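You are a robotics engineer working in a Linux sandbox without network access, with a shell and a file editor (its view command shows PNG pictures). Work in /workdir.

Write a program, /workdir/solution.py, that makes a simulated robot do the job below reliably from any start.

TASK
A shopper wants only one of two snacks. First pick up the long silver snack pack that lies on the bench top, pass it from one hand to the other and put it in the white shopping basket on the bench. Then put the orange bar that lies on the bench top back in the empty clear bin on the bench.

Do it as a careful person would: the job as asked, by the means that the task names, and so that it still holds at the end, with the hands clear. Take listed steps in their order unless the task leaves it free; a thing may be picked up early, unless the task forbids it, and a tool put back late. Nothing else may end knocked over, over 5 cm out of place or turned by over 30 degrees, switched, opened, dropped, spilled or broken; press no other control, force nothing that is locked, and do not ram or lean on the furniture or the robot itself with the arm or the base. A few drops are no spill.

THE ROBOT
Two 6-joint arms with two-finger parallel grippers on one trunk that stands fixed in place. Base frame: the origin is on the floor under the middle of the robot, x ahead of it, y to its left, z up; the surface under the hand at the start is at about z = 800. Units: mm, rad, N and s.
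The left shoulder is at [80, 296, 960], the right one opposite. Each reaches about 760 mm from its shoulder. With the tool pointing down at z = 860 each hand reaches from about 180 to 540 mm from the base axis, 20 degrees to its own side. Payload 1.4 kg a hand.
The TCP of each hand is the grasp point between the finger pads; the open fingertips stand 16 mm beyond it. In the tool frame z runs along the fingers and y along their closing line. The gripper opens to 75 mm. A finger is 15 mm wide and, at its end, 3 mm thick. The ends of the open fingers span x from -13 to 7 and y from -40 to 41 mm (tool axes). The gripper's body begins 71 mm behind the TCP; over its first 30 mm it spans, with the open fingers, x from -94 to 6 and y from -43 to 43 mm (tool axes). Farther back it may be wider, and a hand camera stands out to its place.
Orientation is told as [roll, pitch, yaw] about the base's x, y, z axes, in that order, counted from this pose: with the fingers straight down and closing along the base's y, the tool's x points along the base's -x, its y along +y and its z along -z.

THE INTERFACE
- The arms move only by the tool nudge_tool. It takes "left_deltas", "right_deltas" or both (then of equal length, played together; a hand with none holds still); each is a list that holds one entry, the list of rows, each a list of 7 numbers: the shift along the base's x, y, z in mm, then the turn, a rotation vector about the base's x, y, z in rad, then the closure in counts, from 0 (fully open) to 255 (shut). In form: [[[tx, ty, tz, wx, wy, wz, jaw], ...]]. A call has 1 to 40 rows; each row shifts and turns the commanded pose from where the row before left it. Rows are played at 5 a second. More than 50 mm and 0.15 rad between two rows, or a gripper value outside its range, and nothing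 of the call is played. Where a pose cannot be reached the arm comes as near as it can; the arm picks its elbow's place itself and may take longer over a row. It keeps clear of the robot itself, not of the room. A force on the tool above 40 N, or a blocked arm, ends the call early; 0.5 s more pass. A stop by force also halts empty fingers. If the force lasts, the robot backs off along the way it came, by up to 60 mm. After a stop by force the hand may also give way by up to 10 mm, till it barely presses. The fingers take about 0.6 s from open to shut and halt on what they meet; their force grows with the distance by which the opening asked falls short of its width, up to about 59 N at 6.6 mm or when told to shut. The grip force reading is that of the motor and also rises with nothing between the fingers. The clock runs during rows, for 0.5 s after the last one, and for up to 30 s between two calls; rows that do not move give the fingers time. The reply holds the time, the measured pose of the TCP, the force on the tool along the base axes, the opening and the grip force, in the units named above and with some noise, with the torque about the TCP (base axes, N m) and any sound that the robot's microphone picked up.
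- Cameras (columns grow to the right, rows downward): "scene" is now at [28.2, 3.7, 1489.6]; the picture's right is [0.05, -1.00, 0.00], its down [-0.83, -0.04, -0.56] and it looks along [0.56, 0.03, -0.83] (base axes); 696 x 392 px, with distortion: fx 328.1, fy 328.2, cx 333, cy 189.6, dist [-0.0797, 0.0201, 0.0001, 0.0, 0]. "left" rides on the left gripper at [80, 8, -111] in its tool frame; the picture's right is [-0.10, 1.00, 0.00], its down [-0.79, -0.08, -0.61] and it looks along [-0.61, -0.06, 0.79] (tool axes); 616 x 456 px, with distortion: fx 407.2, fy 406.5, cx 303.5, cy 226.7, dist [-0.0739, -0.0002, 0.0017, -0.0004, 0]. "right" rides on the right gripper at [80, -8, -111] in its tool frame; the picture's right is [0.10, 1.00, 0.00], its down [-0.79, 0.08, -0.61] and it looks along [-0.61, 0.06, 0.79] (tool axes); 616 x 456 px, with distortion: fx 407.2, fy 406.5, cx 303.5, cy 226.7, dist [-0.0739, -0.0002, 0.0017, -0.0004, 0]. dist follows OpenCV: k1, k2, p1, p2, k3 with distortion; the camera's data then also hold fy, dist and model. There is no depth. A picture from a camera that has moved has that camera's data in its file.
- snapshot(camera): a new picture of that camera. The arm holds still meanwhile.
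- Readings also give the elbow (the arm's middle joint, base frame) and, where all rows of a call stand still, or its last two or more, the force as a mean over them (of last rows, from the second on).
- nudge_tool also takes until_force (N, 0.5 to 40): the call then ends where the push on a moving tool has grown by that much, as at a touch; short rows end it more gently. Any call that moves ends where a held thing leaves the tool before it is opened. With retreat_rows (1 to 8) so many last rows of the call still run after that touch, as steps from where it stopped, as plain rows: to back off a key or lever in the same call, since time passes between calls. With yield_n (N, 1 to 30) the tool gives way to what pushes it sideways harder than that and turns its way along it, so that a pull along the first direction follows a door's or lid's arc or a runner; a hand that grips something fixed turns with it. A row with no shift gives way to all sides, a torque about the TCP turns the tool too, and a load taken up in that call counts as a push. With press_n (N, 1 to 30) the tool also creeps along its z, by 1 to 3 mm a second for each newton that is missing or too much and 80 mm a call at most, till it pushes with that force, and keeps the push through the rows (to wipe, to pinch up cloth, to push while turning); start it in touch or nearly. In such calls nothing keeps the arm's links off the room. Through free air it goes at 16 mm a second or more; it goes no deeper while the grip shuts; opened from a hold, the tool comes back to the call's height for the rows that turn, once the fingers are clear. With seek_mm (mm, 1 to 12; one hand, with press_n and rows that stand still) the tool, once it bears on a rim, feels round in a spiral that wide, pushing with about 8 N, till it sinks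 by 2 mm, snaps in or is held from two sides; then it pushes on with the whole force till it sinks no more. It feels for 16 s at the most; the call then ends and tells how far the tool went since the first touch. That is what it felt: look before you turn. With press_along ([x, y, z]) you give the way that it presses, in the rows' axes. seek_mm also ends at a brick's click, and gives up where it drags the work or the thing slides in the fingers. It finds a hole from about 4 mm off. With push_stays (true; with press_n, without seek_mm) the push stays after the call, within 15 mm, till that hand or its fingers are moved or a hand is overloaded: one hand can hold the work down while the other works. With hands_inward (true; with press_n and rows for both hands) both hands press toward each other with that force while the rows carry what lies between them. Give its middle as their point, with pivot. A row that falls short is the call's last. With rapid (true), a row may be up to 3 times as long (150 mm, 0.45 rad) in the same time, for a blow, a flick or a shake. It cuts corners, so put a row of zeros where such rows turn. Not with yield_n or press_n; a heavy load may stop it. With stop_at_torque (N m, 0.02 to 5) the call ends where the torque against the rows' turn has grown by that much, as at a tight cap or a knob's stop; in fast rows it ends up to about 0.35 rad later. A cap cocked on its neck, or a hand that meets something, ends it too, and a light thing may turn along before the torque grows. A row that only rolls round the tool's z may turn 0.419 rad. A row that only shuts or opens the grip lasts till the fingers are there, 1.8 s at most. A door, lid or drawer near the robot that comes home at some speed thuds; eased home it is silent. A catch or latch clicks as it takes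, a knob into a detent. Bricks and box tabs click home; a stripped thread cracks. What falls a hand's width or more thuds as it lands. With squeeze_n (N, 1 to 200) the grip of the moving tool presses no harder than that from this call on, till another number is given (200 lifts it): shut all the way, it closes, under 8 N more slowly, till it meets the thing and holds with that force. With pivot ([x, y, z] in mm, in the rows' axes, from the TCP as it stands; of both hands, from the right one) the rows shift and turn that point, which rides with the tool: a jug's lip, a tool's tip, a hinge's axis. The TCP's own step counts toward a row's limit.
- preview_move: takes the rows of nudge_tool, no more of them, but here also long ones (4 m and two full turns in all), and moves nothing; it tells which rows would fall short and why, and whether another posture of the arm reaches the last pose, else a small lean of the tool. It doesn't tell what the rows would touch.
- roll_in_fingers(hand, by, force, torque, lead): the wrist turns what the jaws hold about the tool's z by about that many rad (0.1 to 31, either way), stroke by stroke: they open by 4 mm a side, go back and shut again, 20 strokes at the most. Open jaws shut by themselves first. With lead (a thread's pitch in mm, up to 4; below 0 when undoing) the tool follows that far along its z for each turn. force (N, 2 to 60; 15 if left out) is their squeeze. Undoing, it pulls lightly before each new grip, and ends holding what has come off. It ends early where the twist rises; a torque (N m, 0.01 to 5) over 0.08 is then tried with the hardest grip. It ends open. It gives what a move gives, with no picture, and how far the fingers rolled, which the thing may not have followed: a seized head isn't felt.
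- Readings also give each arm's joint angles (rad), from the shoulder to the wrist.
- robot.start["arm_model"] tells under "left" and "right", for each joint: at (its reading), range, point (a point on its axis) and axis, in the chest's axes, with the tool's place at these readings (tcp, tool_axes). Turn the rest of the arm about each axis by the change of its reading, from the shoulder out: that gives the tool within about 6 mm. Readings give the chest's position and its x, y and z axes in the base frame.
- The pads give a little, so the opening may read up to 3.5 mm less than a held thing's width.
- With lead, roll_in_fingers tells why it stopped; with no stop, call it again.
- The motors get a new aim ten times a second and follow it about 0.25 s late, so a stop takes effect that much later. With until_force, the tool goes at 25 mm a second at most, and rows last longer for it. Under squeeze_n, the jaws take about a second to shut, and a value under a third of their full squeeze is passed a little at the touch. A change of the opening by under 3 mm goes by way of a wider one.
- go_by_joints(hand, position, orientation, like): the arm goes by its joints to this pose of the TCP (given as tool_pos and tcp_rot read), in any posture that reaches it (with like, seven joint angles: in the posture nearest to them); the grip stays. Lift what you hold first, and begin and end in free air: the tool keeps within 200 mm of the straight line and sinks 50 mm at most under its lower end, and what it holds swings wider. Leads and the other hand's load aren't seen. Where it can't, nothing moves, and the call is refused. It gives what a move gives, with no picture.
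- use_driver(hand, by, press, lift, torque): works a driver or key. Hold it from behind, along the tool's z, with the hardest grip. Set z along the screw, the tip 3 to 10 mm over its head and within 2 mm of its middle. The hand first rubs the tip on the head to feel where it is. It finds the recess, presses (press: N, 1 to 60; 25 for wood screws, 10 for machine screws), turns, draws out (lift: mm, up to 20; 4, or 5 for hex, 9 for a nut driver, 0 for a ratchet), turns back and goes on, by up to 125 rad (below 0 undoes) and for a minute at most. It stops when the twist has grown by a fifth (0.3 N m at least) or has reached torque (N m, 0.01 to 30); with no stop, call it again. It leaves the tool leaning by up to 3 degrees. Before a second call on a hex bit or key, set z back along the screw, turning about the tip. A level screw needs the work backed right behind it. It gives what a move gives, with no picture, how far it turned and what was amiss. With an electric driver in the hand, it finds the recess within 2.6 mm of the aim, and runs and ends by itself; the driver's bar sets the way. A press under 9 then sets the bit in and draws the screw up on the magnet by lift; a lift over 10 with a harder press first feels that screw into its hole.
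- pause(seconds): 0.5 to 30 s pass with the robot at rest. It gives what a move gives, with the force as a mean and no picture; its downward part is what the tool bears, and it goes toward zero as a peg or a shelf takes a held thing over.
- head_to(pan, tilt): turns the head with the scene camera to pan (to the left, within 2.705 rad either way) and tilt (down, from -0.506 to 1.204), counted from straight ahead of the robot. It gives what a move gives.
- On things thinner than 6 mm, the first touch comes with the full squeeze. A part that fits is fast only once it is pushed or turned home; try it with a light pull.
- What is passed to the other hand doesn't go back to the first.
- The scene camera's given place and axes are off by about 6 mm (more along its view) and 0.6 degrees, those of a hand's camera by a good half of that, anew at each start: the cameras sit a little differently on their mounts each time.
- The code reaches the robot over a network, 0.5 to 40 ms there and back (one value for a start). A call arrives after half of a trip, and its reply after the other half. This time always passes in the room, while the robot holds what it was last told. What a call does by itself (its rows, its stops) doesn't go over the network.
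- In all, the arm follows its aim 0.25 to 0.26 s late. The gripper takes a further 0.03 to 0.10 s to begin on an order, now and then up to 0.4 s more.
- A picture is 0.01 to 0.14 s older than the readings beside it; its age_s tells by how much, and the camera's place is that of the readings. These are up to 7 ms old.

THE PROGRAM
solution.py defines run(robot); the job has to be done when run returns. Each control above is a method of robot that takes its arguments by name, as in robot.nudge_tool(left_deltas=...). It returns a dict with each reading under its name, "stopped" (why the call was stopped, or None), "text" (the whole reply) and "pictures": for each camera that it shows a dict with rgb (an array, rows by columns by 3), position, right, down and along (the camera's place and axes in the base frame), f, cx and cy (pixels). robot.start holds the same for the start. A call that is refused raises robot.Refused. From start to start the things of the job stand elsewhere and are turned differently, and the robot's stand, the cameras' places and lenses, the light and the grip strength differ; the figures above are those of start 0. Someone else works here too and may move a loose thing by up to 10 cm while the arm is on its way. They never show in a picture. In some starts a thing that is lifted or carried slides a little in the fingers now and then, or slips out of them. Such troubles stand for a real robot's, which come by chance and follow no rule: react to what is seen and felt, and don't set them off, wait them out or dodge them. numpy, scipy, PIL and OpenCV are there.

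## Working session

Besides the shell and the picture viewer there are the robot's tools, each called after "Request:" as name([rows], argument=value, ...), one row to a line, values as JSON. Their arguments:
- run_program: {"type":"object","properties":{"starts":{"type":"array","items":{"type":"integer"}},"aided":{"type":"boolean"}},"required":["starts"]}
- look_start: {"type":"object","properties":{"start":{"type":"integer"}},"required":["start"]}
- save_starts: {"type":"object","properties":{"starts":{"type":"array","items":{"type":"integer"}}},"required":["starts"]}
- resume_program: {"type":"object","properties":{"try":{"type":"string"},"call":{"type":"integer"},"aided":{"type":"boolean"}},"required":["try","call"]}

Start 0 reads:
time_s: 0.0
left_tool_pos: [297.8, 244.2, 884.7]
left_tcp_rot: [-0.007, 0.005, 0.0]
left_wrist_force: [-0.1, -0.9, 0.7]
left_moment: [0.01, 0.0, 0.0]
left_finger_gap: 75.0
left_finger_force: 0.2
left_joint angles: [0.192, 0.134, 0.0, 2.072, 0.939, 1.562, 0.19]
left_elbow: [113.9, 288.9, 1221.8]
right_tool_pos: [397.5, -297.3, 884.4]
right_tcp_rot: [0.007, 0.0, 0.009]
right_wrist_force: [-0.7, -0.2, -0.7]
right_moment: [-0.02, 0.0, 0.0]
right_finger_gap: 75.0
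right_finger_force: 0.1
right_joint angles: [0.005, 0.468, 0.0, 1.628, 1.045, 1.564, -0.003]
right_elbow: [198.8, -298.9, 1196.1]
chest position: [-0.1, -0.2, 960.1]
chest axes: [[1.0, 0.0, 0.0], [0.0, 1.0, 0.0], [0.0, 0.0, 1.0]]
head pan, tilt: [0.051, 0.977]
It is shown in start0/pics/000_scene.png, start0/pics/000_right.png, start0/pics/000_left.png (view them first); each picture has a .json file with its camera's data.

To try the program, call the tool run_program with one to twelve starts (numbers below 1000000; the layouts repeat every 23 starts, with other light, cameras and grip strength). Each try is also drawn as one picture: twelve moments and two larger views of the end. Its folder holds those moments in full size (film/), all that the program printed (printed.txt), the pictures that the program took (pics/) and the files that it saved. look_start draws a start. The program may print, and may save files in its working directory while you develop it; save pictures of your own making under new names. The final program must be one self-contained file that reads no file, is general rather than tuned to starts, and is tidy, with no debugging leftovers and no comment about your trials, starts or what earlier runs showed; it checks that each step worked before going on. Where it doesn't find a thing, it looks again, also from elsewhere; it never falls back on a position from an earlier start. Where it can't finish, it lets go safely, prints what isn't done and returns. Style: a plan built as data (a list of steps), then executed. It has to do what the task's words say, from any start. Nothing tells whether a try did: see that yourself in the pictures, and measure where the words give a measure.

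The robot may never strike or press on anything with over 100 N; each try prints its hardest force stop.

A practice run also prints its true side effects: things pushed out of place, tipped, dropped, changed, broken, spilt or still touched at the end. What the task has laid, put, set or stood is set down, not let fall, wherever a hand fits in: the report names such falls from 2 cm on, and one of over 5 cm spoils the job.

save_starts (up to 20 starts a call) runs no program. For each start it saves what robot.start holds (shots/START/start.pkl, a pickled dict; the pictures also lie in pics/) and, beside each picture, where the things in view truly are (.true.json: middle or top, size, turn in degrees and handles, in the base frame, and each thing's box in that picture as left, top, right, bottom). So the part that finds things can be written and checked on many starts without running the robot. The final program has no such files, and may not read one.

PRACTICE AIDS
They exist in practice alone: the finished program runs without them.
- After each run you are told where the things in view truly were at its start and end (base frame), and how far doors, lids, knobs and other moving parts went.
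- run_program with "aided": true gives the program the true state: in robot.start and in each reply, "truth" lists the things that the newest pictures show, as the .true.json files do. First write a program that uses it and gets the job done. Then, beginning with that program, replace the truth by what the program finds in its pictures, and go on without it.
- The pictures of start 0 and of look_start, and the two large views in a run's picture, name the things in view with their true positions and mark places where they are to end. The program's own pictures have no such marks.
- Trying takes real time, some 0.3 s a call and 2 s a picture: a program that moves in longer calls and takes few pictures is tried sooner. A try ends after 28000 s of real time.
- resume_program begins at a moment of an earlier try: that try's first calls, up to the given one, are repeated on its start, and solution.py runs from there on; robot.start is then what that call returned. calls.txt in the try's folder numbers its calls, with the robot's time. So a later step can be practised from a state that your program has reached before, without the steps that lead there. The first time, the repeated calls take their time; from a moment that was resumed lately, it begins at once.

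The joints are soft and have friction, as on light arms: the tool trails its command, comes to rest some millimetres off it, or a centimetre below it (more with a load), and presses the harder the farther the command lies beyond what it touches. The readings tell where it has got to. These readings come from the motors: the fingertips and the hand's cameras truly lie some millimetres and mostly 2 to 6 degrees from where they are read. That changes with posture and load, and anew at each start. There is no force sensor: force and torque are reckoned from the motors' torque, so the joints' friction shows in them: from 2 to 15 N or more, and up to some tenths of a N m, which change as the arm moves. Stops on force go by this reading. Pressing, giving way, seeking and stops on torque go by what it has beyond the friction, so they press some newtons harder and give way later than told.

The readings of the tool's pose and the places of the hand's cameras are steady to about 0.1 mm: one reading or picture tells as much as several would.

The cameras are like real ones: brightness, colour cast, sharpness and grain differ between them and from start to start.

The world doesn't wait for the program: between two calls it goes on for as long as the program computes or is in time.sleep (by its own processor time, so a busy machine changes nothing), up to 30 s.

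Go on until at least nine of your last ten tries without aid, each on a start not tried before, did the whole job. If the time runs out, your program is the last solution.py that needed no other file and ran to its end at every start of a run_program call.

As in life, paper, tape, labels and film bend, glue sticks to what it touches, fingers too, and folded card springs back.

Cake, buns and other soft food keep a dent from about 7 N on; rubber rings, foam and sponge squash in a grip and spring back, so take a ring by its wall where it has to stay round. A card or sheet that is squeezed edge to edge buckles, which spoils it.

```bash
cd /workdir && ls -laR . | head -50 && for f in start0/pics/*.json; do echo $f; cat $f; echo; done; nproc; free -g; python3 -c "import cv2, numpy, scipy; print(cv2.__version__, numpy.__version__, scipy.__version__)"; pip list 2>/dev/null
```

```text
.:
total 16
drwxr-xr-x  4 agent agent 4096 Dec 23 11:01 .
drwxr-xr-x 22 root  root  4096 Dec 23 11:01 ..
drwxr-xr-x  2 agent agent 4096 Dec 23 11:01 pics
drwxr-xr-x  3 agent agent 4096 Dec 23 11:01 start0

./pics:
total 8
drwxr-xr-x 2 agent agent 4096 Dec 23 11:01 .
drwxr-xr-x 4 agent agent 4096 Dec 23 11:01 ..

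./start0:
total 12
drwxr-xr-x 3 agent agent 4096 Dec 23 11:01 .
drwxr-xr-x 4 agent agent 4096 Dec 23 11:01 ..
drwxr-xr-x 2 agent agent 4096 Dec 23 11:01 pics

./start0/pics:
total 1516
drwxr-xr-x 2 agent agent   4096 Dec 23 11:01 .
drwxr-xr-x 3 agent agent   4096 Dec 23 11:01 ..
-rw-r--r-- 1 agent agent    275 Jan  1  1970 000_left.json
-rw-r--r-- 1 agent agent 488944 Jan  1  1970 000_left.png
-rw-r--r-- 1 agent agent    276 Jan  1  1970 000_right.json
-rw-r--r-- 1 agent agent 528856 Jan  1  1970 000_right.png
-rw-r--r-- 1 agent agent    267 Jan  1  1970 000_scene.json
-rw-r--r-- 1 agent agent 505338 Jan  1  1970 000_scene.png
start0/pics/000_left.json
{"position": [217.9, 252.8, 997.2], "right": [0.0981, 0.9951, -0.009], "down": [0.7906, -0.0724, 0.608], "along": [0.6045, -0.0667, -0.7939], "f": 407.2, "cx": 303.5, "cy": 226.7, "fy": 406.5, "dist": [-0.0739, -0.0002, 0.0017, -0.0004, 0], "model": "radial", "age_s": 0.044}
start0/pics/000_right.json
{"position": [316.4, -307.1, 995.1], "right": [-0.1059, 0.9944, 0.0059], "down": [0.7863, 0.0801, 0.6125], "along": [0.6086, 0.0696, -0.7904], "f": 407.2, "cx": 303.5, "cy": 226.7, "fy": 406.5, "dist": [-0.0739, -0.0002, 0.0017, -0.0004, 0], "model": "radial", "age_s": 0.046}
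start0/pics/000_scene.json
{"position": [28.2, 3.7, 1489.6], "right": [0.0505, -0.9987, 0.0], "down": [-0.8277, -0.0419, -0.5597], "along": [0.559, 0.0283, -0.8287], "f": 328.1, "cx": 333.0, "cy": 189.6, "fy": 328.2, "dist": [-0.0797, 0.0201, 0.0001, 0.0, 0], "model": "radial", "age_s": 0.034}
2
               total        used        free      shared  buff/cache   available
Mem:               3           0           3           0           0           3
Swap:              0           0           0
4.12.0 2.3.5 1.16.1
```

View /workdir/start0/pics/000_scene.png

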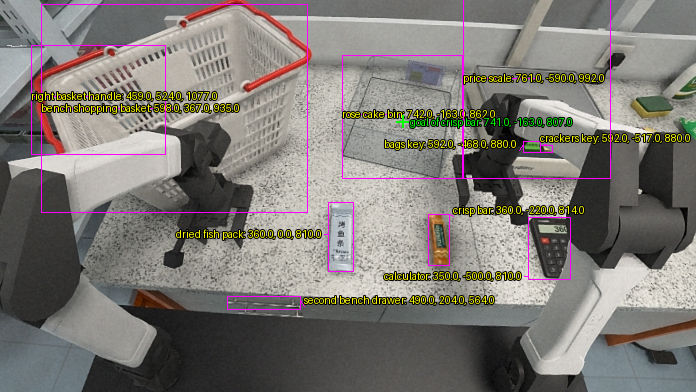

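View /workdir/start0/pics/000_left.png

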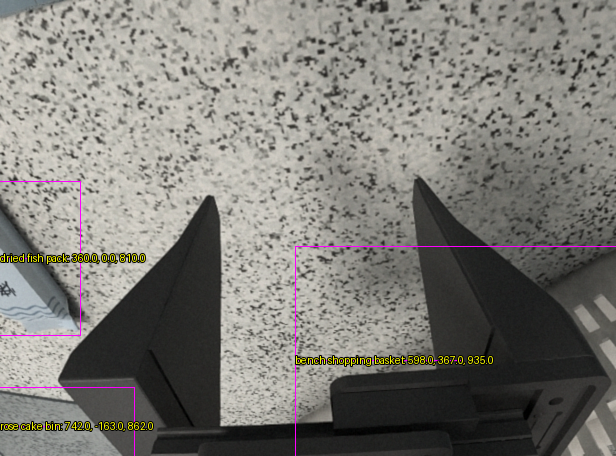

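View /workdir/start0/pics/000_right.png

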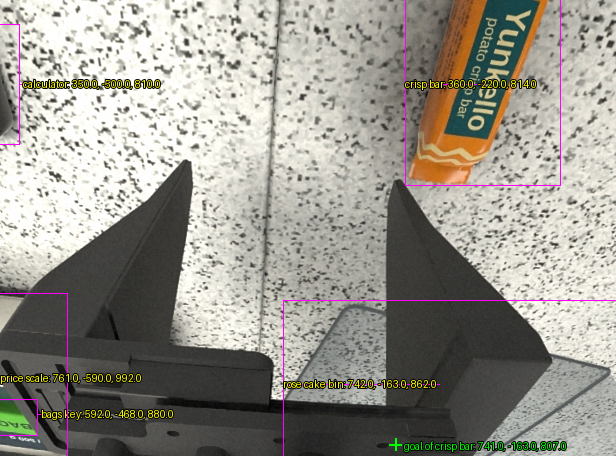

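Request:
save_starts(starts=[0,1,2,3,4,5,6,7,8,9,10,11,12,13,14,15,16,17,18,19])

```text
shots/0: start.pkl, pics/000_scene.true.json, pics/000_right.true.json, pics/000_left.true.json
shots/1: start.pkl, pics/000_scene.true.json, pics/000_right.true.json, pics/000_left.true.json
shots/2: start.pkl, pics/000_scene.true.json, pics/000_right.true.json, pics/000_left.true.json
shots/3: start.pkl, pics/000_scene.true.json, pics/000_right.true.json, pics/000_left.true.json
shots/4: start.pkl, pics/000_scene.true.json, pics/000_right.true.json, pics/000_left.true.json
shots/5: start.pkl, pics/000_scene.true.json, pics/000_right.true.json, pics/000_left.true.json
shots/6: start.pkl, pics/000_scene.true.json, pics/000_right.true.json, pics/000_left.true.json
shots/7: start.pkl, pics/000_scene.true.json, pics/000_right.true.json, pics/000_left.true.json
shots/8: start.pkl, pics/000_scene.true.json, pics/000_right.true.json, pics/000_left.true.json
shots/9: start.pkl, pics/000_scene.true.json, pics/000_right.true.json, pics/000_left.true.json
shots/10: start.pkl, pics/000_scene.true.json, pics/000_right.true.json, pics/000_left.true.json
shots/11: start.pkl, pics/000_scene.true.json, pics/000_right.true.json, pics/000_left.true.json
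shots/12: start.pkl, pics/000_scene.true.json, pics/000_right.true.json, pics/000_left.true.json
shots/13: start.pkl, pics/000_scene.true.json, pics/000_right.true.json, pics/000_left.true.json
shots/14: start.pkl, pics/000_scene.true.json, pics/000_right.true.json, pics/000_left.true.json
shots/15: start.pkl, pics/000_scene.true.json, pics/000_right.true.json, pics/000_left.true.json
shots/16: start.pkl, pics/000_scene.true.json, pics/000_right.true.json, pics/000_left.true.json
shots/17: start.pkl, pics/000_scene.true.json, pics/000_right.true.json, pics/000_left.true.json
shots/18: start.pkl, pics/000_scene.true.json, pics/000_right.true.json, pics/000_left.true.json
shots/19: start.pkl, pics/000_scene.true.json, pics/000_right.true.json, pics/000_left.true.json
```

Request:
save_starts(starts=[20,21,22,23,24,25,26,27,28,29,30,31,32,33,34,35,36,37,38,39])

```text
shots/20: start.pkl, pics/000_scene.true.json, pics/000_right.true.json, pics/000_left.true.json
shots/21: start.pkl, pics/000_scene.true.json, pics/000_right.true.json, pics/000_left.true.json
shots/22: start.pkl, pics/000_scene.true.json, pics/000_right.true.json, pics/000_left.true.json
shots/23: start.pkl, pics/000_scene.true.json, pics/000_right.true.json, pics/000_left.true.json
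shots/24: start.pkl, pics/000_scene.true.json, pics/000_right.true.json, pics/000_left.true.json
shots/25: start.pkl, pics/000_scene.true.json, pics/000_right.true.json, pics/000_left.true.json
shots/26: start.pkl, pics/000_scene.true.json, pics/000_right.true.json, pics/000_left.true.json
shots/27: start.pkl, pics/000_scene.true.json, pics/000_right.true.json, pics/000_left.true.json
shots/28: start.pkl, pics/000_scene.true.json, pics/000_right.true.json, pics/000_left.true.json
shots/29: start.pkl, pics/000_scene.true.json, pics/000_right.true.json, pics/000_left.true.json
shots/30: start.pkl, pics/000_scene.true.json, pics/000_right.true.json, pics/000_left.true.json
shots/31: start.pkl, pics/000_scene.true.json, pics/000_right.true.json, pics/000_left.true.json
shots/32: start.pkl, pics/000_scene.true.json, pics/000_right.true.json, pics/000_left.true.json
shots/33: start.pkl, pics/000_scene.true.json, pics/000_right.true.json, pics/000_left.true.json
shots/34: start.pkl, pics/000_scene.true.json, pics/000_right.true.json, pics/000_left.true.json
shots/35: start.pkl, pics/000_scene.true.json, pics/000_right.true.json, pics/000_left.true.json
shots/36: start.pkl, pics/000_scene.true.json, pics/000_right.true.json, pics/000_left.true.json
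shots/37: start.pkl, pics/000_scene.true.json, pics/000_right.true.json, pics/000_left.true.json
shots/38: start.pkl, pics/000_scene.true.json, pics/000_right.true.json, pics/000_left.true.json
shots/39: start.pkl, pics/000_scene.true.json, pics/000_right.true.json, pics/000_left.true.json
```

```bash
cd /workdir && ls shots/0 shots/0/pics; cat shots/0/pics/000_scene.true.json; echo; python3 -c "
import pickle
d=pickle.load(open('shots/0/start.pkl','rb'))
for k,v in d.items():
    if k=='pictures':
        for c,p in v.items(): print(c,{a:(b if a!='rgb' else b.shape) for a,b in p.items()})
    else: print(k,repr(v))
"
```

```text
shots/0:
pics
start.pkl

shots/0/pics:
000_left.json
000_left.png
000_left.true.json
000_right.json
000_right.png
000_right.true.json
000_scene.json
000_scene.png
000_scene.true.json
{"time_s": 0.0, "things": [{"name": "dried fish pack", "centre": [360.0, 0.0, 810.0], "size": [49.0, 20.0, 166.0], "yaw": -90.0, "tilt": 90, "foot_top_z": [800.0, 820.0], "box": [328, 202, 353, 271]}, {"name": "bench shopping basket", "centre": [598.0, 367.0, 935.0], "size": [496.0, 336.0, 271.0], "yaw": 132.0, "tilt": 0, "foot_top_z": [800.0, 1071.0], "box": [41, 4, 307, 212]}, {"name": "crisp bar", "centre": [360.0, -220.0, 814.0], "size": [30.0, 28.0, 125.0], "yaw": -90.0, "tilt": 90, "foot_top_z": [800.0, 828.0], "box": [428, 214, 449, 265]}, {"name": "rose cake bin", "centre": [742.0, -163.0, 862.0], "size": [266.0, 359.0, 124.0], "yaw": 76.0, "tilt": 0, "foot_top_z": [800.0, 924.0], "box": [342, 55, 462, 178]}, {"name": "calculator", "centre": [350.0, -500.0, 810.0], "size": [100.0, 145.0, 20.0], "yaw": -90.0, "tilt": 0, "foot_top_z": [800.0, 820.0], "box": [528, 217, 570, 279]}, {"name": "bags key", "centre": [592.0, -468.0, 880.0], "moves": "slides", "axis":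 [0.0, 0.0, -1.0], "now": -0.0, "shut_open": [0.0, 3.0], "box": [523, 141, 540, 152]}, {"name": "crackers key", "centre": [592.0, -517.0, 880.0], "moves": "slides", "axis": [0.0, 0.0, -1.0], "now": -0.0, "shut_open": [0.0, 3.0], "box": [540, 145, 552, 152]}, {"name": "second bench drawer", "centre": [490.0, 204.0, 564.0], "handles": [[252.0, 204.0, 578.0]], "moves": "slides", "axis": [-1.0, 0.0, 0.0], "now": 0.0, "shut_open": [0.0, 455.0], "box": [227, 296, 300, 309]}, {"name": "right basket handle", "centre": [459.0, 524.0, 1077.0], "handles": [[428.0, 558.0, 1078.0]], "moves": "turns", "axis": [0.75, 0.66, 0.0], "pivot": [540.0, 433.0, 1076.0], "now": -0.0, "shut_open": [0.0, 120.0], "box": [31, 45, 165, 154]}, {"name": "price scale", "centre": [761.0, -590.0, 992.0], "size": [420.0, 472.0, 385.0], "yaw": -90.0, "tilt": 0, "foot_top_z": [800.0, 1185.0], "box": [463, -23, 610, 178]}]}
stopped None
text 'time_s: 0.0\nleft_tool_pos: [297.8, 244.2, 884.7]\nleft_tcp_rot: [-0.007, 0.005, 0.0]\nleft_wrist_force: [-0.1, -0.9, 0.7]\nleft_moment: [0.01, 0.0, 0.0]\nleft_finger_gap: 75.0\nleft_finger_force: 0.2\nleft_joint angles: [0.192, 0.134, 0.0, 2.072, 0.939, 1.562, 0.19]\nleft_elbow: [113.9, 288.9, 1221.8]\nright_tool_pos: [397.5, -297.3, 884.4]\nright_tcp_rot: [0.007, 0.0, 0.009]\nright_wrist_force: [-0.7, -0.2, -0.7]\nright_moment: [-0.02, 0.0, 0.0]\nright_finger_gap: 75.0\nright_finger_force: 0.1\nright_joint angles: [0.005, 0.468, 0.0, 1.628, 1.045, 1.564, -0.003]\nright_elbow: [198.8, -298.9, 1196.1]\nchest position: [-0.1, -0.2, 960.1]\nchest axes: [[1.0, 0.0, 0.0], [0.0, 1.0, 0.0], [0.0, 0.0, 1.0]]\nhead pan, tilt: [0.051, 0.977]'
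time_s 0.0
left_tool_pos [297.8, 244.2, 884.7]
left_tcp_rot [-0.007, 0.005, 0.0]
left_wrist_force [-0.1, -0.9, 0.7]
left_moment [0.01, 0.0, 0.0]
left_finger_gap 75.0
left_finger_force 0.2
left_joint angles [0.192, 0.134, 0.0, 2.072, 0.939, 1.562, 0.19]
left_elbow [113.9, 288.9, 1221.8]
right_tool_pos [397.5, -297.3, 884.4]
right_tcp_rot [0.007, 0.0, 0.009]
right_wrist_force [-0.7, -0.2, -0.7]
right_moment [-0.02, 0.0, 0.0]
right_finger_gap 75.0
right_finger_force 0.1
right_joint angles [0.005, 0.468, 0.0, 1.628, 1.045, 1.564, -0.003]
right_elbow [198.8, -298.9, 1196.1]
chest position [-0.1, -0.2, 960.1]
chest axes [[1.0, 0.0, 0.0], [0.0, 1.0, 0.0], [0.0, 0.0, 1.0]]
head pan, tilt [0.051, 0.977]
scene {'position': array([  28.2,    3.7, 1489.6]), 'right': array([ 0.0505, -0.9987,  0.    ]), 'down': array([-0.8277, -0.0419, -0.5597]), 'along': array([ 0.559 ,  0.0283, -0.8287]), 'f': 328.1, 'cx': 333.0, 'cy': 189.6, 'fy': 328.2, 'dist': array([-0.0797,  0.0201,  0.0001,  0.    ,  0.    ]), 'model': 'radial', 'age_s': 0.034, 'rgb': (392, 696, 3)}
right {'position': array([ 316.4, -307.1,  995.1]), 'right': array([-0.1059,  0.9944,  0.0059]), 'down': array([0.7863, 0.0801, 0.6125]), 'along': array([ 0.6086,  0.0696, -0.7904]), 'f': 407.2, 'cx': 303.5, 'cy': 226.7, 'fy': 406.5, 'dist': array([-0.0739, -0.0002,  0.0017, -0.0004,  0.    ]), 'model': 'radial', 'age_s': 0.046, 'rgb': (456, 616, 3)}
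left {'position': array([217.9, 252.8, 997.2]), 'right': array([ 0.0981,  0.9951, -0.009 ]), 'down': array([ 0.7906, -0.0724,  0.608 ]), 'along': array([ 0.6045, -0.0667, -0.7939]), 'f': 407.2, 'cx': 303.5, 'cy': 226.7, 'fy': 406.5, 'dist': array([-0.0739, -0.0002,  0.0017, -0.0004,  0.    ]), 'model': 'radial', 'age_s': 0.044, 'rgb': (456, 616, 3)}
arm_model {'left': {'at': [0.19146, 0.13404, 0.0, 2.07171, 0.93934, 1.56277, 0.19059], 'range': [[-2.58309, 3.01942], [-1.53589, 2.05949], [0.0, 0.0], [0.03491, 3.05433], [-1.53589, 1.53589], [0.03491, 3.10669], [-2.05949, 2.05949]], 'point': [[60.0, 300.0, -40.9], [79.6, 296.2, 0.0], [79.6, 296.2, 0.0], [114.3, 289.5, 261.6], [342.8, 245.2, 164.6], [381.4, 237.7, 90.5], [342.4, 245.0, 55.3]], 'axis': [[0.0, 0.0, -1.0], [0.1903, 0.9817, 0.0], [0.0, 0.0, 0.0], [0.1903, 0.9817, 0.0], [0.1903, 0.9817, 0.0], [0.9817, -0.1903, -0.0036], [0.005, 0.0072, 1.0]], 'slides': [False, False, False, False, False, False, False], 'tcp': [297.8, 244.1, -75.5], 'tool_axes': [[-1.0, 0.0009, 0.005], [0.0008, 1.0, -0.0072], [-0.005, -0.0072, -1.0]]}, 'right': {'at': [0.00489, 0.46775, 0.0, 1.62804, 1.04493, 1.56382, -0.00349], 'range': [[-2.58309, 3.01942], [-1.53589, 2.05949], [0.0, 0.0], [0.03491, 3.05433], [-1.53589, 1.53589], [0.03491, 3.10669], [-2.05949, 2.05949]], 'point': [[60.0, -300.0, -40.9], [80.0, -299.9, 0.0], [80.0, -299.9, 0.0], [199.0, -299.3, 235.6], [441.1, -298.1, 164.7], [480.7, -298.0, 90.8], [441.2, -297.9, 55.4]], 'axis': [[0.0, 0.0, 1.0], [-0.0049, 1.0, 0.0], [0.0, 0.0, 0.0], [-0.0049, 1.0, 0.0], [-0.0049, 1.0, 0.0], [-1.0, -0.0049, -0.0008], [0.0008, 0.007, -1.0]], 'slides': [False, False, False, False, False, False, False], 'tcp': [397.3, -297.3, -75.6], 'tool_axes': [[-1.0, -0.0083, -0.0009], [-0.0083, 0.9999, 0.007],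 [0.0008, 0.007, -1.0]]}}
```

```bash
cd /workdir && mkdir -p dev && cat > dev/list.py <<'E'
import pickle, json, numpy as np
for s in range(40):
    d=pickle.load(open(f'shots/{s}/start.pkl','rb'))
    T={}
    for c in ['scene','left','right']:
        for t in json.load(open(f'shots/{s}/pics/000_{c}.true.json'))['things']: T[t['name']]=t
    o=f'{s:2d} '
    for n in ['dried fish pack','crisp bar','bench shopping basket','rose cake bin','calculator','price scale']:
        t=T.get(n)
        o+= (f"{n.split()[-1][:4]} {[int(v) for v in t['centre']]} {int(t['yaw'])} | " if t else f'{n} none | ')
    print(o, set(T)-{'dried fish pack','crisp bar','bench shopping basket','rose cake bin','calculator','price scale','bags key','crackers key','second bench drawer','right basket handle'})
    print('     ',d['left_tool_pos'],d['right_tool_pos'],d['head pan, tilt'],d['pictures']['scene']['f'],d['pictures']['left']['f'],d['chest position'], T['dried fish pack']['size'],T['crisp bar']['size'],T['rose cake bin']['size'],T['bench shopping basket']['size'])
E
python3 dev/list.py
python3 -c "
import pickle,numpy as np
from PIL import Image
for k in range(4):
    ims=[pickle.load(open(f'shots/{s}/start.pkl','rb'))['pictures']['scene']['rgb'] for s in range(k*6,k*6+6)]
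    Image.fromarray(np.vstack([np.hstack(ims[i:i+2]) for i in (0,2,4)])).save(f'dev/m{k}.png')
"
```

```text
 0 pack [360, 0, 810] -90 | bar [360, -220, 814] -90 | bask [598, 367, 935] 132 | bin [742, -163, 862] 76 | calc [350, -500, 810] -90 | scal [761, -590, 992] -90 |  set()
      [297.8, 244.2, 884.7] [397.5, -297.3, 884.4] [0.051, 0.977] 328.1 407.2 [-0.1, -0.2, 960.1] [49.0, 20.0, 166.0] [30.0, 28.0, 125.0] [266.0, 359.0, 124.0] [496.0, 336.0, 271.0]
 1 pack [410, -50, 810] -90 | bar [410, -270, 814] -90 | bask [774, 279, 935] 34 | bin [771, -215, 862] -104 | calc [400, -550, 810] -90 | price scale none |  {'left basket handle'}
      [307.6, 298.1, 885.2] [398.4, -301.3, 884.3] [-0.211, 0.944] 266.9 407.2 [-0.1, -0.1, 960.1] [49.0, 20.0, 166.0] [30.0, 28.0, 125.0] [266.0, 359.0, 124.0] [496.0, 336.0, 271.0]
 2 pack [360, 0, 810] -90 | bar [360, -220, 814] -90 | bask [704, 382, 935] -84 | bin [669, -170, 862] -90 | calc [350, -500, 810] -90 | scal [761, -590, 992] -90 |  {'bars key'}
      [307.4, 302.5, 885.1] [398.6, -297.4, 884.2] [0.136, 0.885] 316.0 407.2 [-0.0, -0.1, 960.0] [49.0, 20.0, 166.0] [30.0, 28.0, 125.0] [266.0, 359.0, 124.0] [496.0, 336.0, 271.0]
 3 pack [360, 0, 810] -90 | bar [360, -220, 814] -90 | bask [726, 315, 935] 0 | bin [688, -169, 862] -92 | calc [350, -500, 810] -90 | scal [761, -590, 992] -90 |  {'left basket handle'}
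      [306.8, 301.3, 884.5] [396.9, -301.1, 884.4] [0.133, 0.846] 281.6 407.2 [0.2, -0.1, 959.9] [49.0, 20.0, 166.0] [30.0, 28.0, 125.0] [266.0, 359.0, 124.0] [496.0, 336.0, 271.0]
 4 pack [410, -100, 810] -90 | bar [410, -320, 814] -90 | bask [732, 163, 935] -179 | bin [725, -283, 862] 100 | calc [400, -600, 810] -90 | price scale none |  {'bars key'}
      [307.1, 298.5, 884.8] [396.6, -300.5, 884.1] [-0.208, 0.935] 270.8 407.2 [-0.1, 0.2, 960.0] [49.0, 20.0, 166.0] [30.0, 28.0, 125.0] [266.0, 359.0, 124.0] [496.0, 336.0, 271.0]
 5 pack [410, -50, 810] -90 | bar [410, -270, 814] -90 | bask [698, 272, 935] 150 | bin [723, -231, 862] -105 | calc [400, -550, 810] -90 | price scale none |  {'bars key'}
      [293.6, 377.1, 885.1] [397.0, -300.3, 884.4] [0.276, 0.77] 326.2 407.2 [-0.1, 0.1, 960.1] [49.0, 20.0, 166.0] [30.0, 28.0, 125.0] [266.0, 359.0, 124.0] [496.0, 336.0, 271.0]
 6 pack [460, 0, 810] -90 | bar [460, -220, 814] -90 | bask [750, 271, 935] -15 | bin [787, -178, 862] -79 | calc [450, -500, 810] -90 | price scale none |  {'left basket handle', 'top bench drawer', 'left bench cupboard door'}
      [307.1, 303.0, 885.3] [397.0, -300.7, 884.7] [0.215, 0.77] 273.7 407.2 [-0.1, 0.1, 960.0] [49.0, 20.0, 166.0] [30.0, 28.0, 125.0] [266.0, 359.0, 124.0] [496.0, 336.0, 271.0]
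 7 pack [460, -100, 810] -90 | bar [460, -320, 814] -90 | bask [752, 233, 935] 69 | bin [790, -260, 862] -85 | calc [450, -600, 810] -90 | price scale none |  {'left basket handle'}
      [395.1, 302.9, 887.4] [397.1, -299.2, 884.3] [-0.323, 0.763] 300.0 407.2 [-0.0, -0.0, 959.9] [49.0, 20.0, 166.0] [30.0, 28.0, 125.0] [266.0, 359.0, 124.0] [496.0, 336.0, 271.0]
 8 pack [410, -50, 810] -90 | bar [410, -270, 814] -90 | bask [742, 296, 935] -28 | bin [695, -254, 862] 97 | calc [400, -550, 810] -90 | price scale none |  {'left basket handle', 'bars key'}
      [298.9, 245.0, 885.9] [397.6, -300.0, 884.5] [-0.009, 0.749] 313.8 407.2 [0.0, -0.2, 959.8] [49.0, 20.0, 166.0] [30.0, 28.0, 125.0] [266.0, 359.0, 124.0] [496.0, 336.0, 271.0]
 9 pack [410, -50, 810] -90 | bar [410, -270, 814] -90 | bask [619, 293, 935] -73 | bin [794, -200, 862] -72 | calc [400, -550, 810] -90 | price scale none |  {'left basket handle'}
      [300.7, 246.2, 884.1] [397.9, -301.1, 883.5] [-0.087, 0.932] 363.0 407.2 [0.0, -0.0, 960.1] [49.0, 20.0, 166.0] [30.0, 28.0, 125.0] [266.0, 359.0, 124.0] [496.0, 336.0, 271.0]
10 pack [410, -50, 810] -90 | bar [410, -270, 814] -90 | bask [614, 266, 935] 168 | bin [719, -220, 862] -90 | calc [400, -550, 810] -90 | price scale none |  {'right carton flap', 'bars key'}
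      [236.4, 462.4, 1034.4] [399.1, -300.6, 884.5] [0.11, 0.733] 269.7 407.2 [0.1, -0.3, 959.9] [49.0, 20.0, 166.0] [30.0, 28.0, 125.0] [266.0, 359.0, 124.0] [496.0, 336.0, 271.0]
11 pack [410, -100, 810] -90 | bar [410, -320, 814] -90 | bask [729, 196, 935] 180 | bin [688, -318, 862] 91 | calc [400, -600, 810] -90 | price scale none |  {'bars key'}
      [306.2, 300.1, 884.9] [395.3, -299.5, 884.3] [0.045, 0.791] 297.7 407.2 [-0.1, -0.0, 960.1] [49.0, 20.0, 166.0] [30.0, 28.0, 125.0] [266.0, 359.0, 124.0] [496.0, 336.0, 271.0]
12 pack [410, -50, 810] -90 | bar [410, -270, 814] -90 | bask [754, 287, 935] 15 | bin [790, -191, 862] -66 | calc [400, -550, 810] -90 | price scale none |  {'left basket handle', 'bars key'}
      [305.6, 300.6, 884.7] [397.6, -299.1, 884.1] [-0.035, 0.89] 264.7 407.2 [-0.2, 0.1, 960.0] [49.0, 20.0, 166.0] [30.0, 28.0, 125.0] [266.0, 359.0, 124.0] [496.0, 336.0, 271.0]
13 pack [360, -100, 810] -90 | bar [360, -320, 814] -90 | bask [625, 235, 935] 70 | bin [684, -280, 862] -109 | calculator none | price scale none |  {'left basket handle', 'bars key'}
      [306.6, 300.2, 885.7] [397.7, -301.4, 884.6] [0.108, 0.894] 364.7 407.2 [-0.2, -0.1, 960.1] [49.0, 20.0, 166.0] [30.0, 28.0, 125.0] [266.0, 359.0, 124.0] [496.0, 336.0, 271.0]
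14 pack [360, 0, 810] -90 | bar [360, -220, 814] -90 | bask [676, 280, 935] 19 | bin [669, -170, 862] -90 | calc [350, -500, 810] -90 | scal [761, -590, 992] -90 |  {'left basket handle', 'right carton flap'}
      [236.8, 461.9, 1033.9] [396.8, -300.6, 883.9] [0.131, 0.937] 318.8 407.2 [0.1, -0.0, 960.0] [49.0, 20.0, 166.0] [30.0, 28.0, 125.0] [266.0, 359.0, 124.0] [496.0, 336.0, 271.0]
15 pack [460, -100, 810] -90 | bar [460, -320, 814] -90 | bask [728, 248, 935] -53 | bin [769, -270, 862] -90 | calc [450, -600, 810] -90 | price scale none |  {'left basket handle', 'top bench drawer'}
      [306.5, 302.1, 884.9] [396.8, -300.7, 884.3] [0.042, 0.859] 279.7 407.2 [0.1, 0.0, 960.0] [49.0, 20.0, 166.0] [30.0, 28.0, 125.0] [266.0, 359.0, 124.0] [496.0, 336.0, 271.0]
16 pack [410, -50, 810] -90 | bar [410, -270, 814] -90 | bask [678, 304, 935] -108 | bin [723, -234, 862] 107 | calc [400, -550, 810] -90 | price scale none |  set()
      [305.4, 299.9, 883.9] [399.7, -297.1, 884.2] [-0.185, 0.897] 285.5 407.2 [0.1, 0.1, 960.0] [49.0, 20.0, 166.0] [30.0, 28.0, 125.0] [266.0, 359.0, 124.0] [496.0, 336.0, 271.0]
17 pack [360, 0, 810] -90 | bar [360, -220, 814] -90 | bask [515, 290, 935] 169 | bin [672, -188, 862] 83 | calc [350, -500, 810] -90 | scal [761, -590, 992] -90 |  {'left basket handle', 'tare key'}
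      [403.5, 300.8, 889.5] [393.5, -303.1, 891.0] [0.358, 0.92] 270.0 407.2 [0.1, -0.0, 960.1] [49.0, 20.0, 166.0] [30.0, 28.0, 125.0] [266.0, 359.0, 124.0] [496.0, 336.0, 271.0]
18 pack [410, 0, 810] -90 | bar [410, -220, 814] -90 | bask [587, 374, 935] -102 | bin [772, -170, 862] -104 | calc [400, -500, 810] -90 | price scale none |  {'left basket handle', 'right carton flap', 'left bench cupboard door'}
      [238.4, 461.8, 1034.4] [396.9, -302.4, 884.1] [0.061, 0.949] 336.1 407.2 [-0.1, 0.1, 960.0] [49.0, 20.0, 166.0] [30.0, 28.0, 125.0] [266.0, 359.0, 124.0] [496.0, 336.0, 271.0]
19 pack [410, -50, 810] -90 | bar [410, -270, 814] -90 | bask [789, 250, 935] 65 | bin [687, -251, 862] -98 | calc [400, -550, 810] -90 | price scale none |  {'left basket handle', 'bars key'}
      [396.5, 300.2, 884.4] [394.2, -297.8, 884.1] [-0.223, 0.885] 358.4 407.2 [-0.0, 0.0, 959.9] [49.0, 20.0, 166.0] [30.0, 28.0, 125.0] [266.0, 359.0, 124.0] [496.0, 336.0, 271.0]
20 pack [410, -50, 810] -90 | bar [410, -270, 814] -90 | bask [552, 238, 935] 90 | bin [768, -222, 862] 114 | calc [400, -550, 810] -90 | price scale none |  {'left basket handle', 'right carton flap', 'bars key'}
      [236.9, 462.9, 1034.2] [396.9, -300.9, 884.2] [0.066, 0.948] 269.0 407.2 [0.1, -0.0, 960.1] [49.0, 20.0, 166.0] [30.0, 28.0, 125.0] [266.0, 359.0, 124.0] [496.0, 336.0, 271.0]
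21 pack [410, -50, 810] -90 | bar [410, -270, 814] -90 | bask [682, 164, 935] 1 | bin [719, -220, 862] -90 | calc [400, -550, 810] -90 | price scale none |  {'left basket handle', 'right carton flap', 'bars key'}
      [378.2, 409.6, 885.7] [397.3, -300.5, 884.5] [-0.019, 0.925] 315.3 407.2 [-0.1, 0.1, 960.0] [49.0, 20.0, 166.0] [30.0, 28.0, 125.0] [266.0, 359.0, 124.0] [496.0, 336.0, 271.0]
22 pack [510, -50, 810] -90 | bar [510, -270, 814] -90 | bask [705, 308, 935] 135 | bin [819, -220, 862] -90 | calc [500, -550, 810] -90 | price scale none |  {'top bench drawer'}
      [306.1, 299.8, 871.6] [397.7, -299.3, 882.6] [-0.077, 0.719] 274.6 407.2 [0.1, 0.0, 960.1] [49.0, 20.0, 166.0] [30.0, 28.0, 125.0] [266.0, 359.0, 124.0] [496.0, 336.0, 271.0]
23 pack [360, 0, 810] -90 | bar [360, -220, 814] -90 | bask [598, 367, 935] 132 | bin [742, -163, 862] 76 | calc [350, -500, 810] -90 | scal [761, -590, 992] -90 |  set()
      [299.2, 244.7, 884.7] [397.1, -302.6, 884.6] [0.248, 0.937] 296.1 407.2 [-0.0, 0.1, 960.1] [49.0, 20.0, 166.0] [30.0, 28.0, 125.0] [266.0, 359.0, 124.0] [496.0, 336.0, 271.0]
24 pack [410, -50, 810] -90 | bar [410, -270, 814] -90 | bask [774, 279, 935] 34 | bin [771, -215, 862] -104 | calc [400, -550, 810] -90 | price scale none |  {'left basket handle'}
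      [308.0, 300.1, 884.7] [398.7, -297.1, 884.5] [-0.086, 0.887] 289.7 407.2 [-0.1, 0.1, 959.9] [49.0, 20.0, 166.0] [30.0, 28.0, 125.0] [266.0, 359.0, 124.0] [496.0, 336.0, 271.0]
25 pack [360, 0, 810] -90 | bar [360, -220, 814] -90 | bask [704, 382, 935] -84 | bin [669, -170, 862] -90 | calc [350, -500, 810] -90 | scal [761, -590, 992] -90 |  set()
      [307.4, 302.4, 884.9] [398.6, -297.4, 884.3] [-0.068, 0.862] 310.3 407.2 [-0.0, 0.1, 960.0] [49.0, 20.0, 166.0] [30.0, 28.0, 125.0] [266.0, 359.0, 124.0] [496.0, 336.0, 271.0]
26 pack [360, 0, 810] -90 | bar [360, -220, 814] -90 | bask [726, 315, 935] 0 | bin [688, -169, 862] -92 | calc [350, -500, 810] -90 | scal [761, -590, 992] -90 |  {'left basket handle'}
      [306.6, 301.6, 884.5] [396.8, -301.1, 884.4] [0.115, 0.819] 293.3 407.2 [0.2, -0.0, 960.0] [49.0, 20.0, 166.0] [30.0, 28.0, 125.0] [266.0, 359.0, 124.0] [496.0, 336.0, 271.0]
27 pack [410, -100, 810] -90 | bar [410, -320, 814] -90 | bask [732, 163, 935] -179 | bin [725, -283, 862] 100 | calc [400, -600, 810] -90 | price scale none |  {'bars key'}
      [306.4, 302.0, 884.3] [396.5, -300.8, 884.1] [0.258, 0.815] 325.8 407.2 [-0.0, 0.1, 959.9] [49.0, 20.0, 166.0] [30.0, 28.0, 125.0] [266.0, 359.0, 124.0] [496.0, 336.0, 271.0]
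28 pack [410, -50, 810] -90 | bar [410, -270, 814] -90 | bask [698, 272, 935] 150 | bin [723, -231, 862] -105 | calc [400, -550, 810] -90 | price scale none |  {'bars key'}
      [293.9, 376.3, 884.8] [397.3, -302.7, 884.3] [0.098, 0.841] 322.6 407.2 [-0.1, -0.0, 960.1] [49.0, 20.0, 166.0] [30.0, 28.0, 125.0] [266.0, 359.0, 124.0] [496.0, 336.0, 271.0]
29 pack [460, 0, 810] -90 | bar [460, -220, 814] -90 | bask [750, 271, 935] -15 | bin [787, -178, 862] -79 | calc [450, -500, 810] -90 | price scale none |  {'left basket handle', 'left bench cupboard door', 'bars key'}
      [306.8, 302.2, 884.6] [397.3, -299.6, 884.5] [0.171, 0.702] 272.8 407.2 [0.0, -0.1, 960.1] [49.0, 20.0, 166.0] [30.0, 28.0, 125.0] [266.0, 359.0, 124.0] [496.0, 336.0, 271.0]
30 pack [460, -100, 810] -90 | bar [460, -320, 814] -90 | bask [752, 233, 935] 69 | bin [790, -260, 862] -85 | calc [450, -600, 810] -90 | price scale none |  {'left basket handle', 'bars key'}
      [396.1, 303.1, 887.4] [397.1, -300.6, 884.3] [-0.145, 0.866] 310.8 407.2 [0.0, 0.0, 960.1] [49.0, 20.0, 166.0] [30.0, 28.0, 125.0] [266.0, 359.0, 124.0] [496.0, 336.0, 271.0]
31 pack [410, -50, 810] -90 | bar [410, -270, 814] -90 | bask [742, 296, 935] -28 | bin [695, -254, 862] 97 | calc [400, -550, 810] -90 | price scale none |  {'left basket handle', 'bars key'}
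      [297.9, 245.6, 885.0] [397.6, -297.6, 883.9] [-0.148, 0.89] 329.9 407.2 [0.1, -0.2, 959.9] [49.0, 20.0, 166.0] [30.0, 28.0, 125.0] [266.0, 359.0, 124.0] [496.0, 336.0, 271.0]
32 pack [410, -50, 810] -90 | bar [410, -270, 814] -90 | bask [619, 293, 935] -73 | bin [794, -200, 862] -72 | calc [400, -550, 810] -90 | price scale none |  {'left basket handle'}
      [299.9, 243.8, 884.3] [398.0, -301.1, 883.4] [0.298, 0.766] 272.2 407.2 [0.1, -0.1, 959.8] [49.0, 20.0, 166.0] [30.0, 28.0, 125.0] [266.0, 359.0, 124.0] [496.0, 336.0, 271.0]
33 pack [410, -50, 810] -90 | bar [410, -270, 814] -90 | bask [614, 266, 935] 168 | bin [719, -220, 862] -90 | calc [400, -550, 810] -90 | price scale none |  {'right carton flap', 'bars key'}
      [238.0, 461.1, 1033.8] [399.5, -297.6, 884.9] [0.131, 0.894] 339.3 407.2 [0.0, -0.0, 959.9] [49.0, 20.0, 166.0] [30.0, 28.0, 125.0] [266.0, 359.0, 124.0] [496.0, 336.0, 271.0]
34 pack [410, -100, 810] -90 | bar [410, -320, 814] -90 | bask [729, 196, 935] 180 | bin [688, -318, 862] 91 | calc [400, -600, 810] -90 | price scale none |  {'bars key'}
      [306.0, 299.9, 884.7] [396.1, -299.7, 884.5] [0.04, 0.885] 319.8 407.2 [0.0, -0.3, 960.1] [49.0, 20.0, 166.0] [30.0, 28.0, 125.0] [266.0, 359.0, 124.0] [496.0, 336.0, 271.0]
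35 pack [410, -50, 810] -90 | bar [410, -270, 814] -90 | bask [754, 287, 935] 15 | bin [790, -191, 862] -66 | calc [400, -550, 810] -90 | price scale none |  {'left basket handle', 'bars key'}
      [306.0, 302.7, 884.5] [397.6, -299.5, 884.1] [0.234, 0.902] 276.8 407.2 [-0.0, -0.0, 960.0] [49.0, 20.0, 166.0] [30.0, 28.0, 125.0] [266.0, 359.0, 124.0] [496.0, 336.0, 271.0]
36 pack [360, -100, 810] -90 | bar [360, -320, 814] -90 | bask [625, 235, 935] 70 | bin [684, -280, 862] -109 | calculator none | price scale none |  {'left basket handle', 'bars key'}
      [306.1, 298.1, 885.3] [397.6, -302.1, 884.5] [0.108, 0.857] 356.1 407.2 [-0.2, 0.2, 960.2] [49.0, 20.0, 166.0] [30.0, 28.0, 125.0] [266.0, 359.0, 124.0] [496.0, 336.0, 271.0]
37 pack [360, 0, 810] -90 | bar [360, -220, 814] -90 | bask [676, 280, 935] 19 | bin [669, -170, 862] -90 | calc [350, -500, 810] -90 | scal [761, -590, 992] -90 |  {'left basket handle', 'right carton flap'}
      [237.1, 461.9, 1034.1] [396.8, -303.3, 884.2] [0.264, 0.871] 296.9 407.2 [-0.0, -0.0, 960.0] [49.0, 20.0, 166.0] [30.0, 28.0, 125.0] [266.0, 359.0, 124.0] [496.0, 336.0, 271.0]
38 pack [460, -100, 810] -90 | bar [460, -320, 814] -90 | bask [728, 248, 935] -53 | bin [769, -270, 862] -90 | calc [450, -600, 810] -90 | price scale none |  {'left basket handle', 'top bench drawer'}
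      [306.6, 299.2, 884.8] [397.0, -297.8, 884.3] [-0.014, 0.846] 314.0 407.2 [-0.0, -0.0, 960.0] [49.0, 20.0, 166.0] [30.0, 28.0, 125.0] [266.0, 359.0, 124.0] [496.0, 336.0, 271.0]
39 pack [410, -50, 810] -90 | bar [410, -270, 814] -90 | bask [678, 304, 935] -108 | bin [723, -234, 862] 107 | calc [400, -550, 810] -90 | price scale none |  set()
      [305.6, 300.2, 884.1] [399.8, -301.1, 884.3] [-0.204, 0.885] 337.1 407.2 [0.0, -0.1, 960.0] [49.0, 20.0, 166.0] [30.0, 28.0, 125.0] [266.0, 359.0, 124.0] [496.0, 336.0, 271.0]
```

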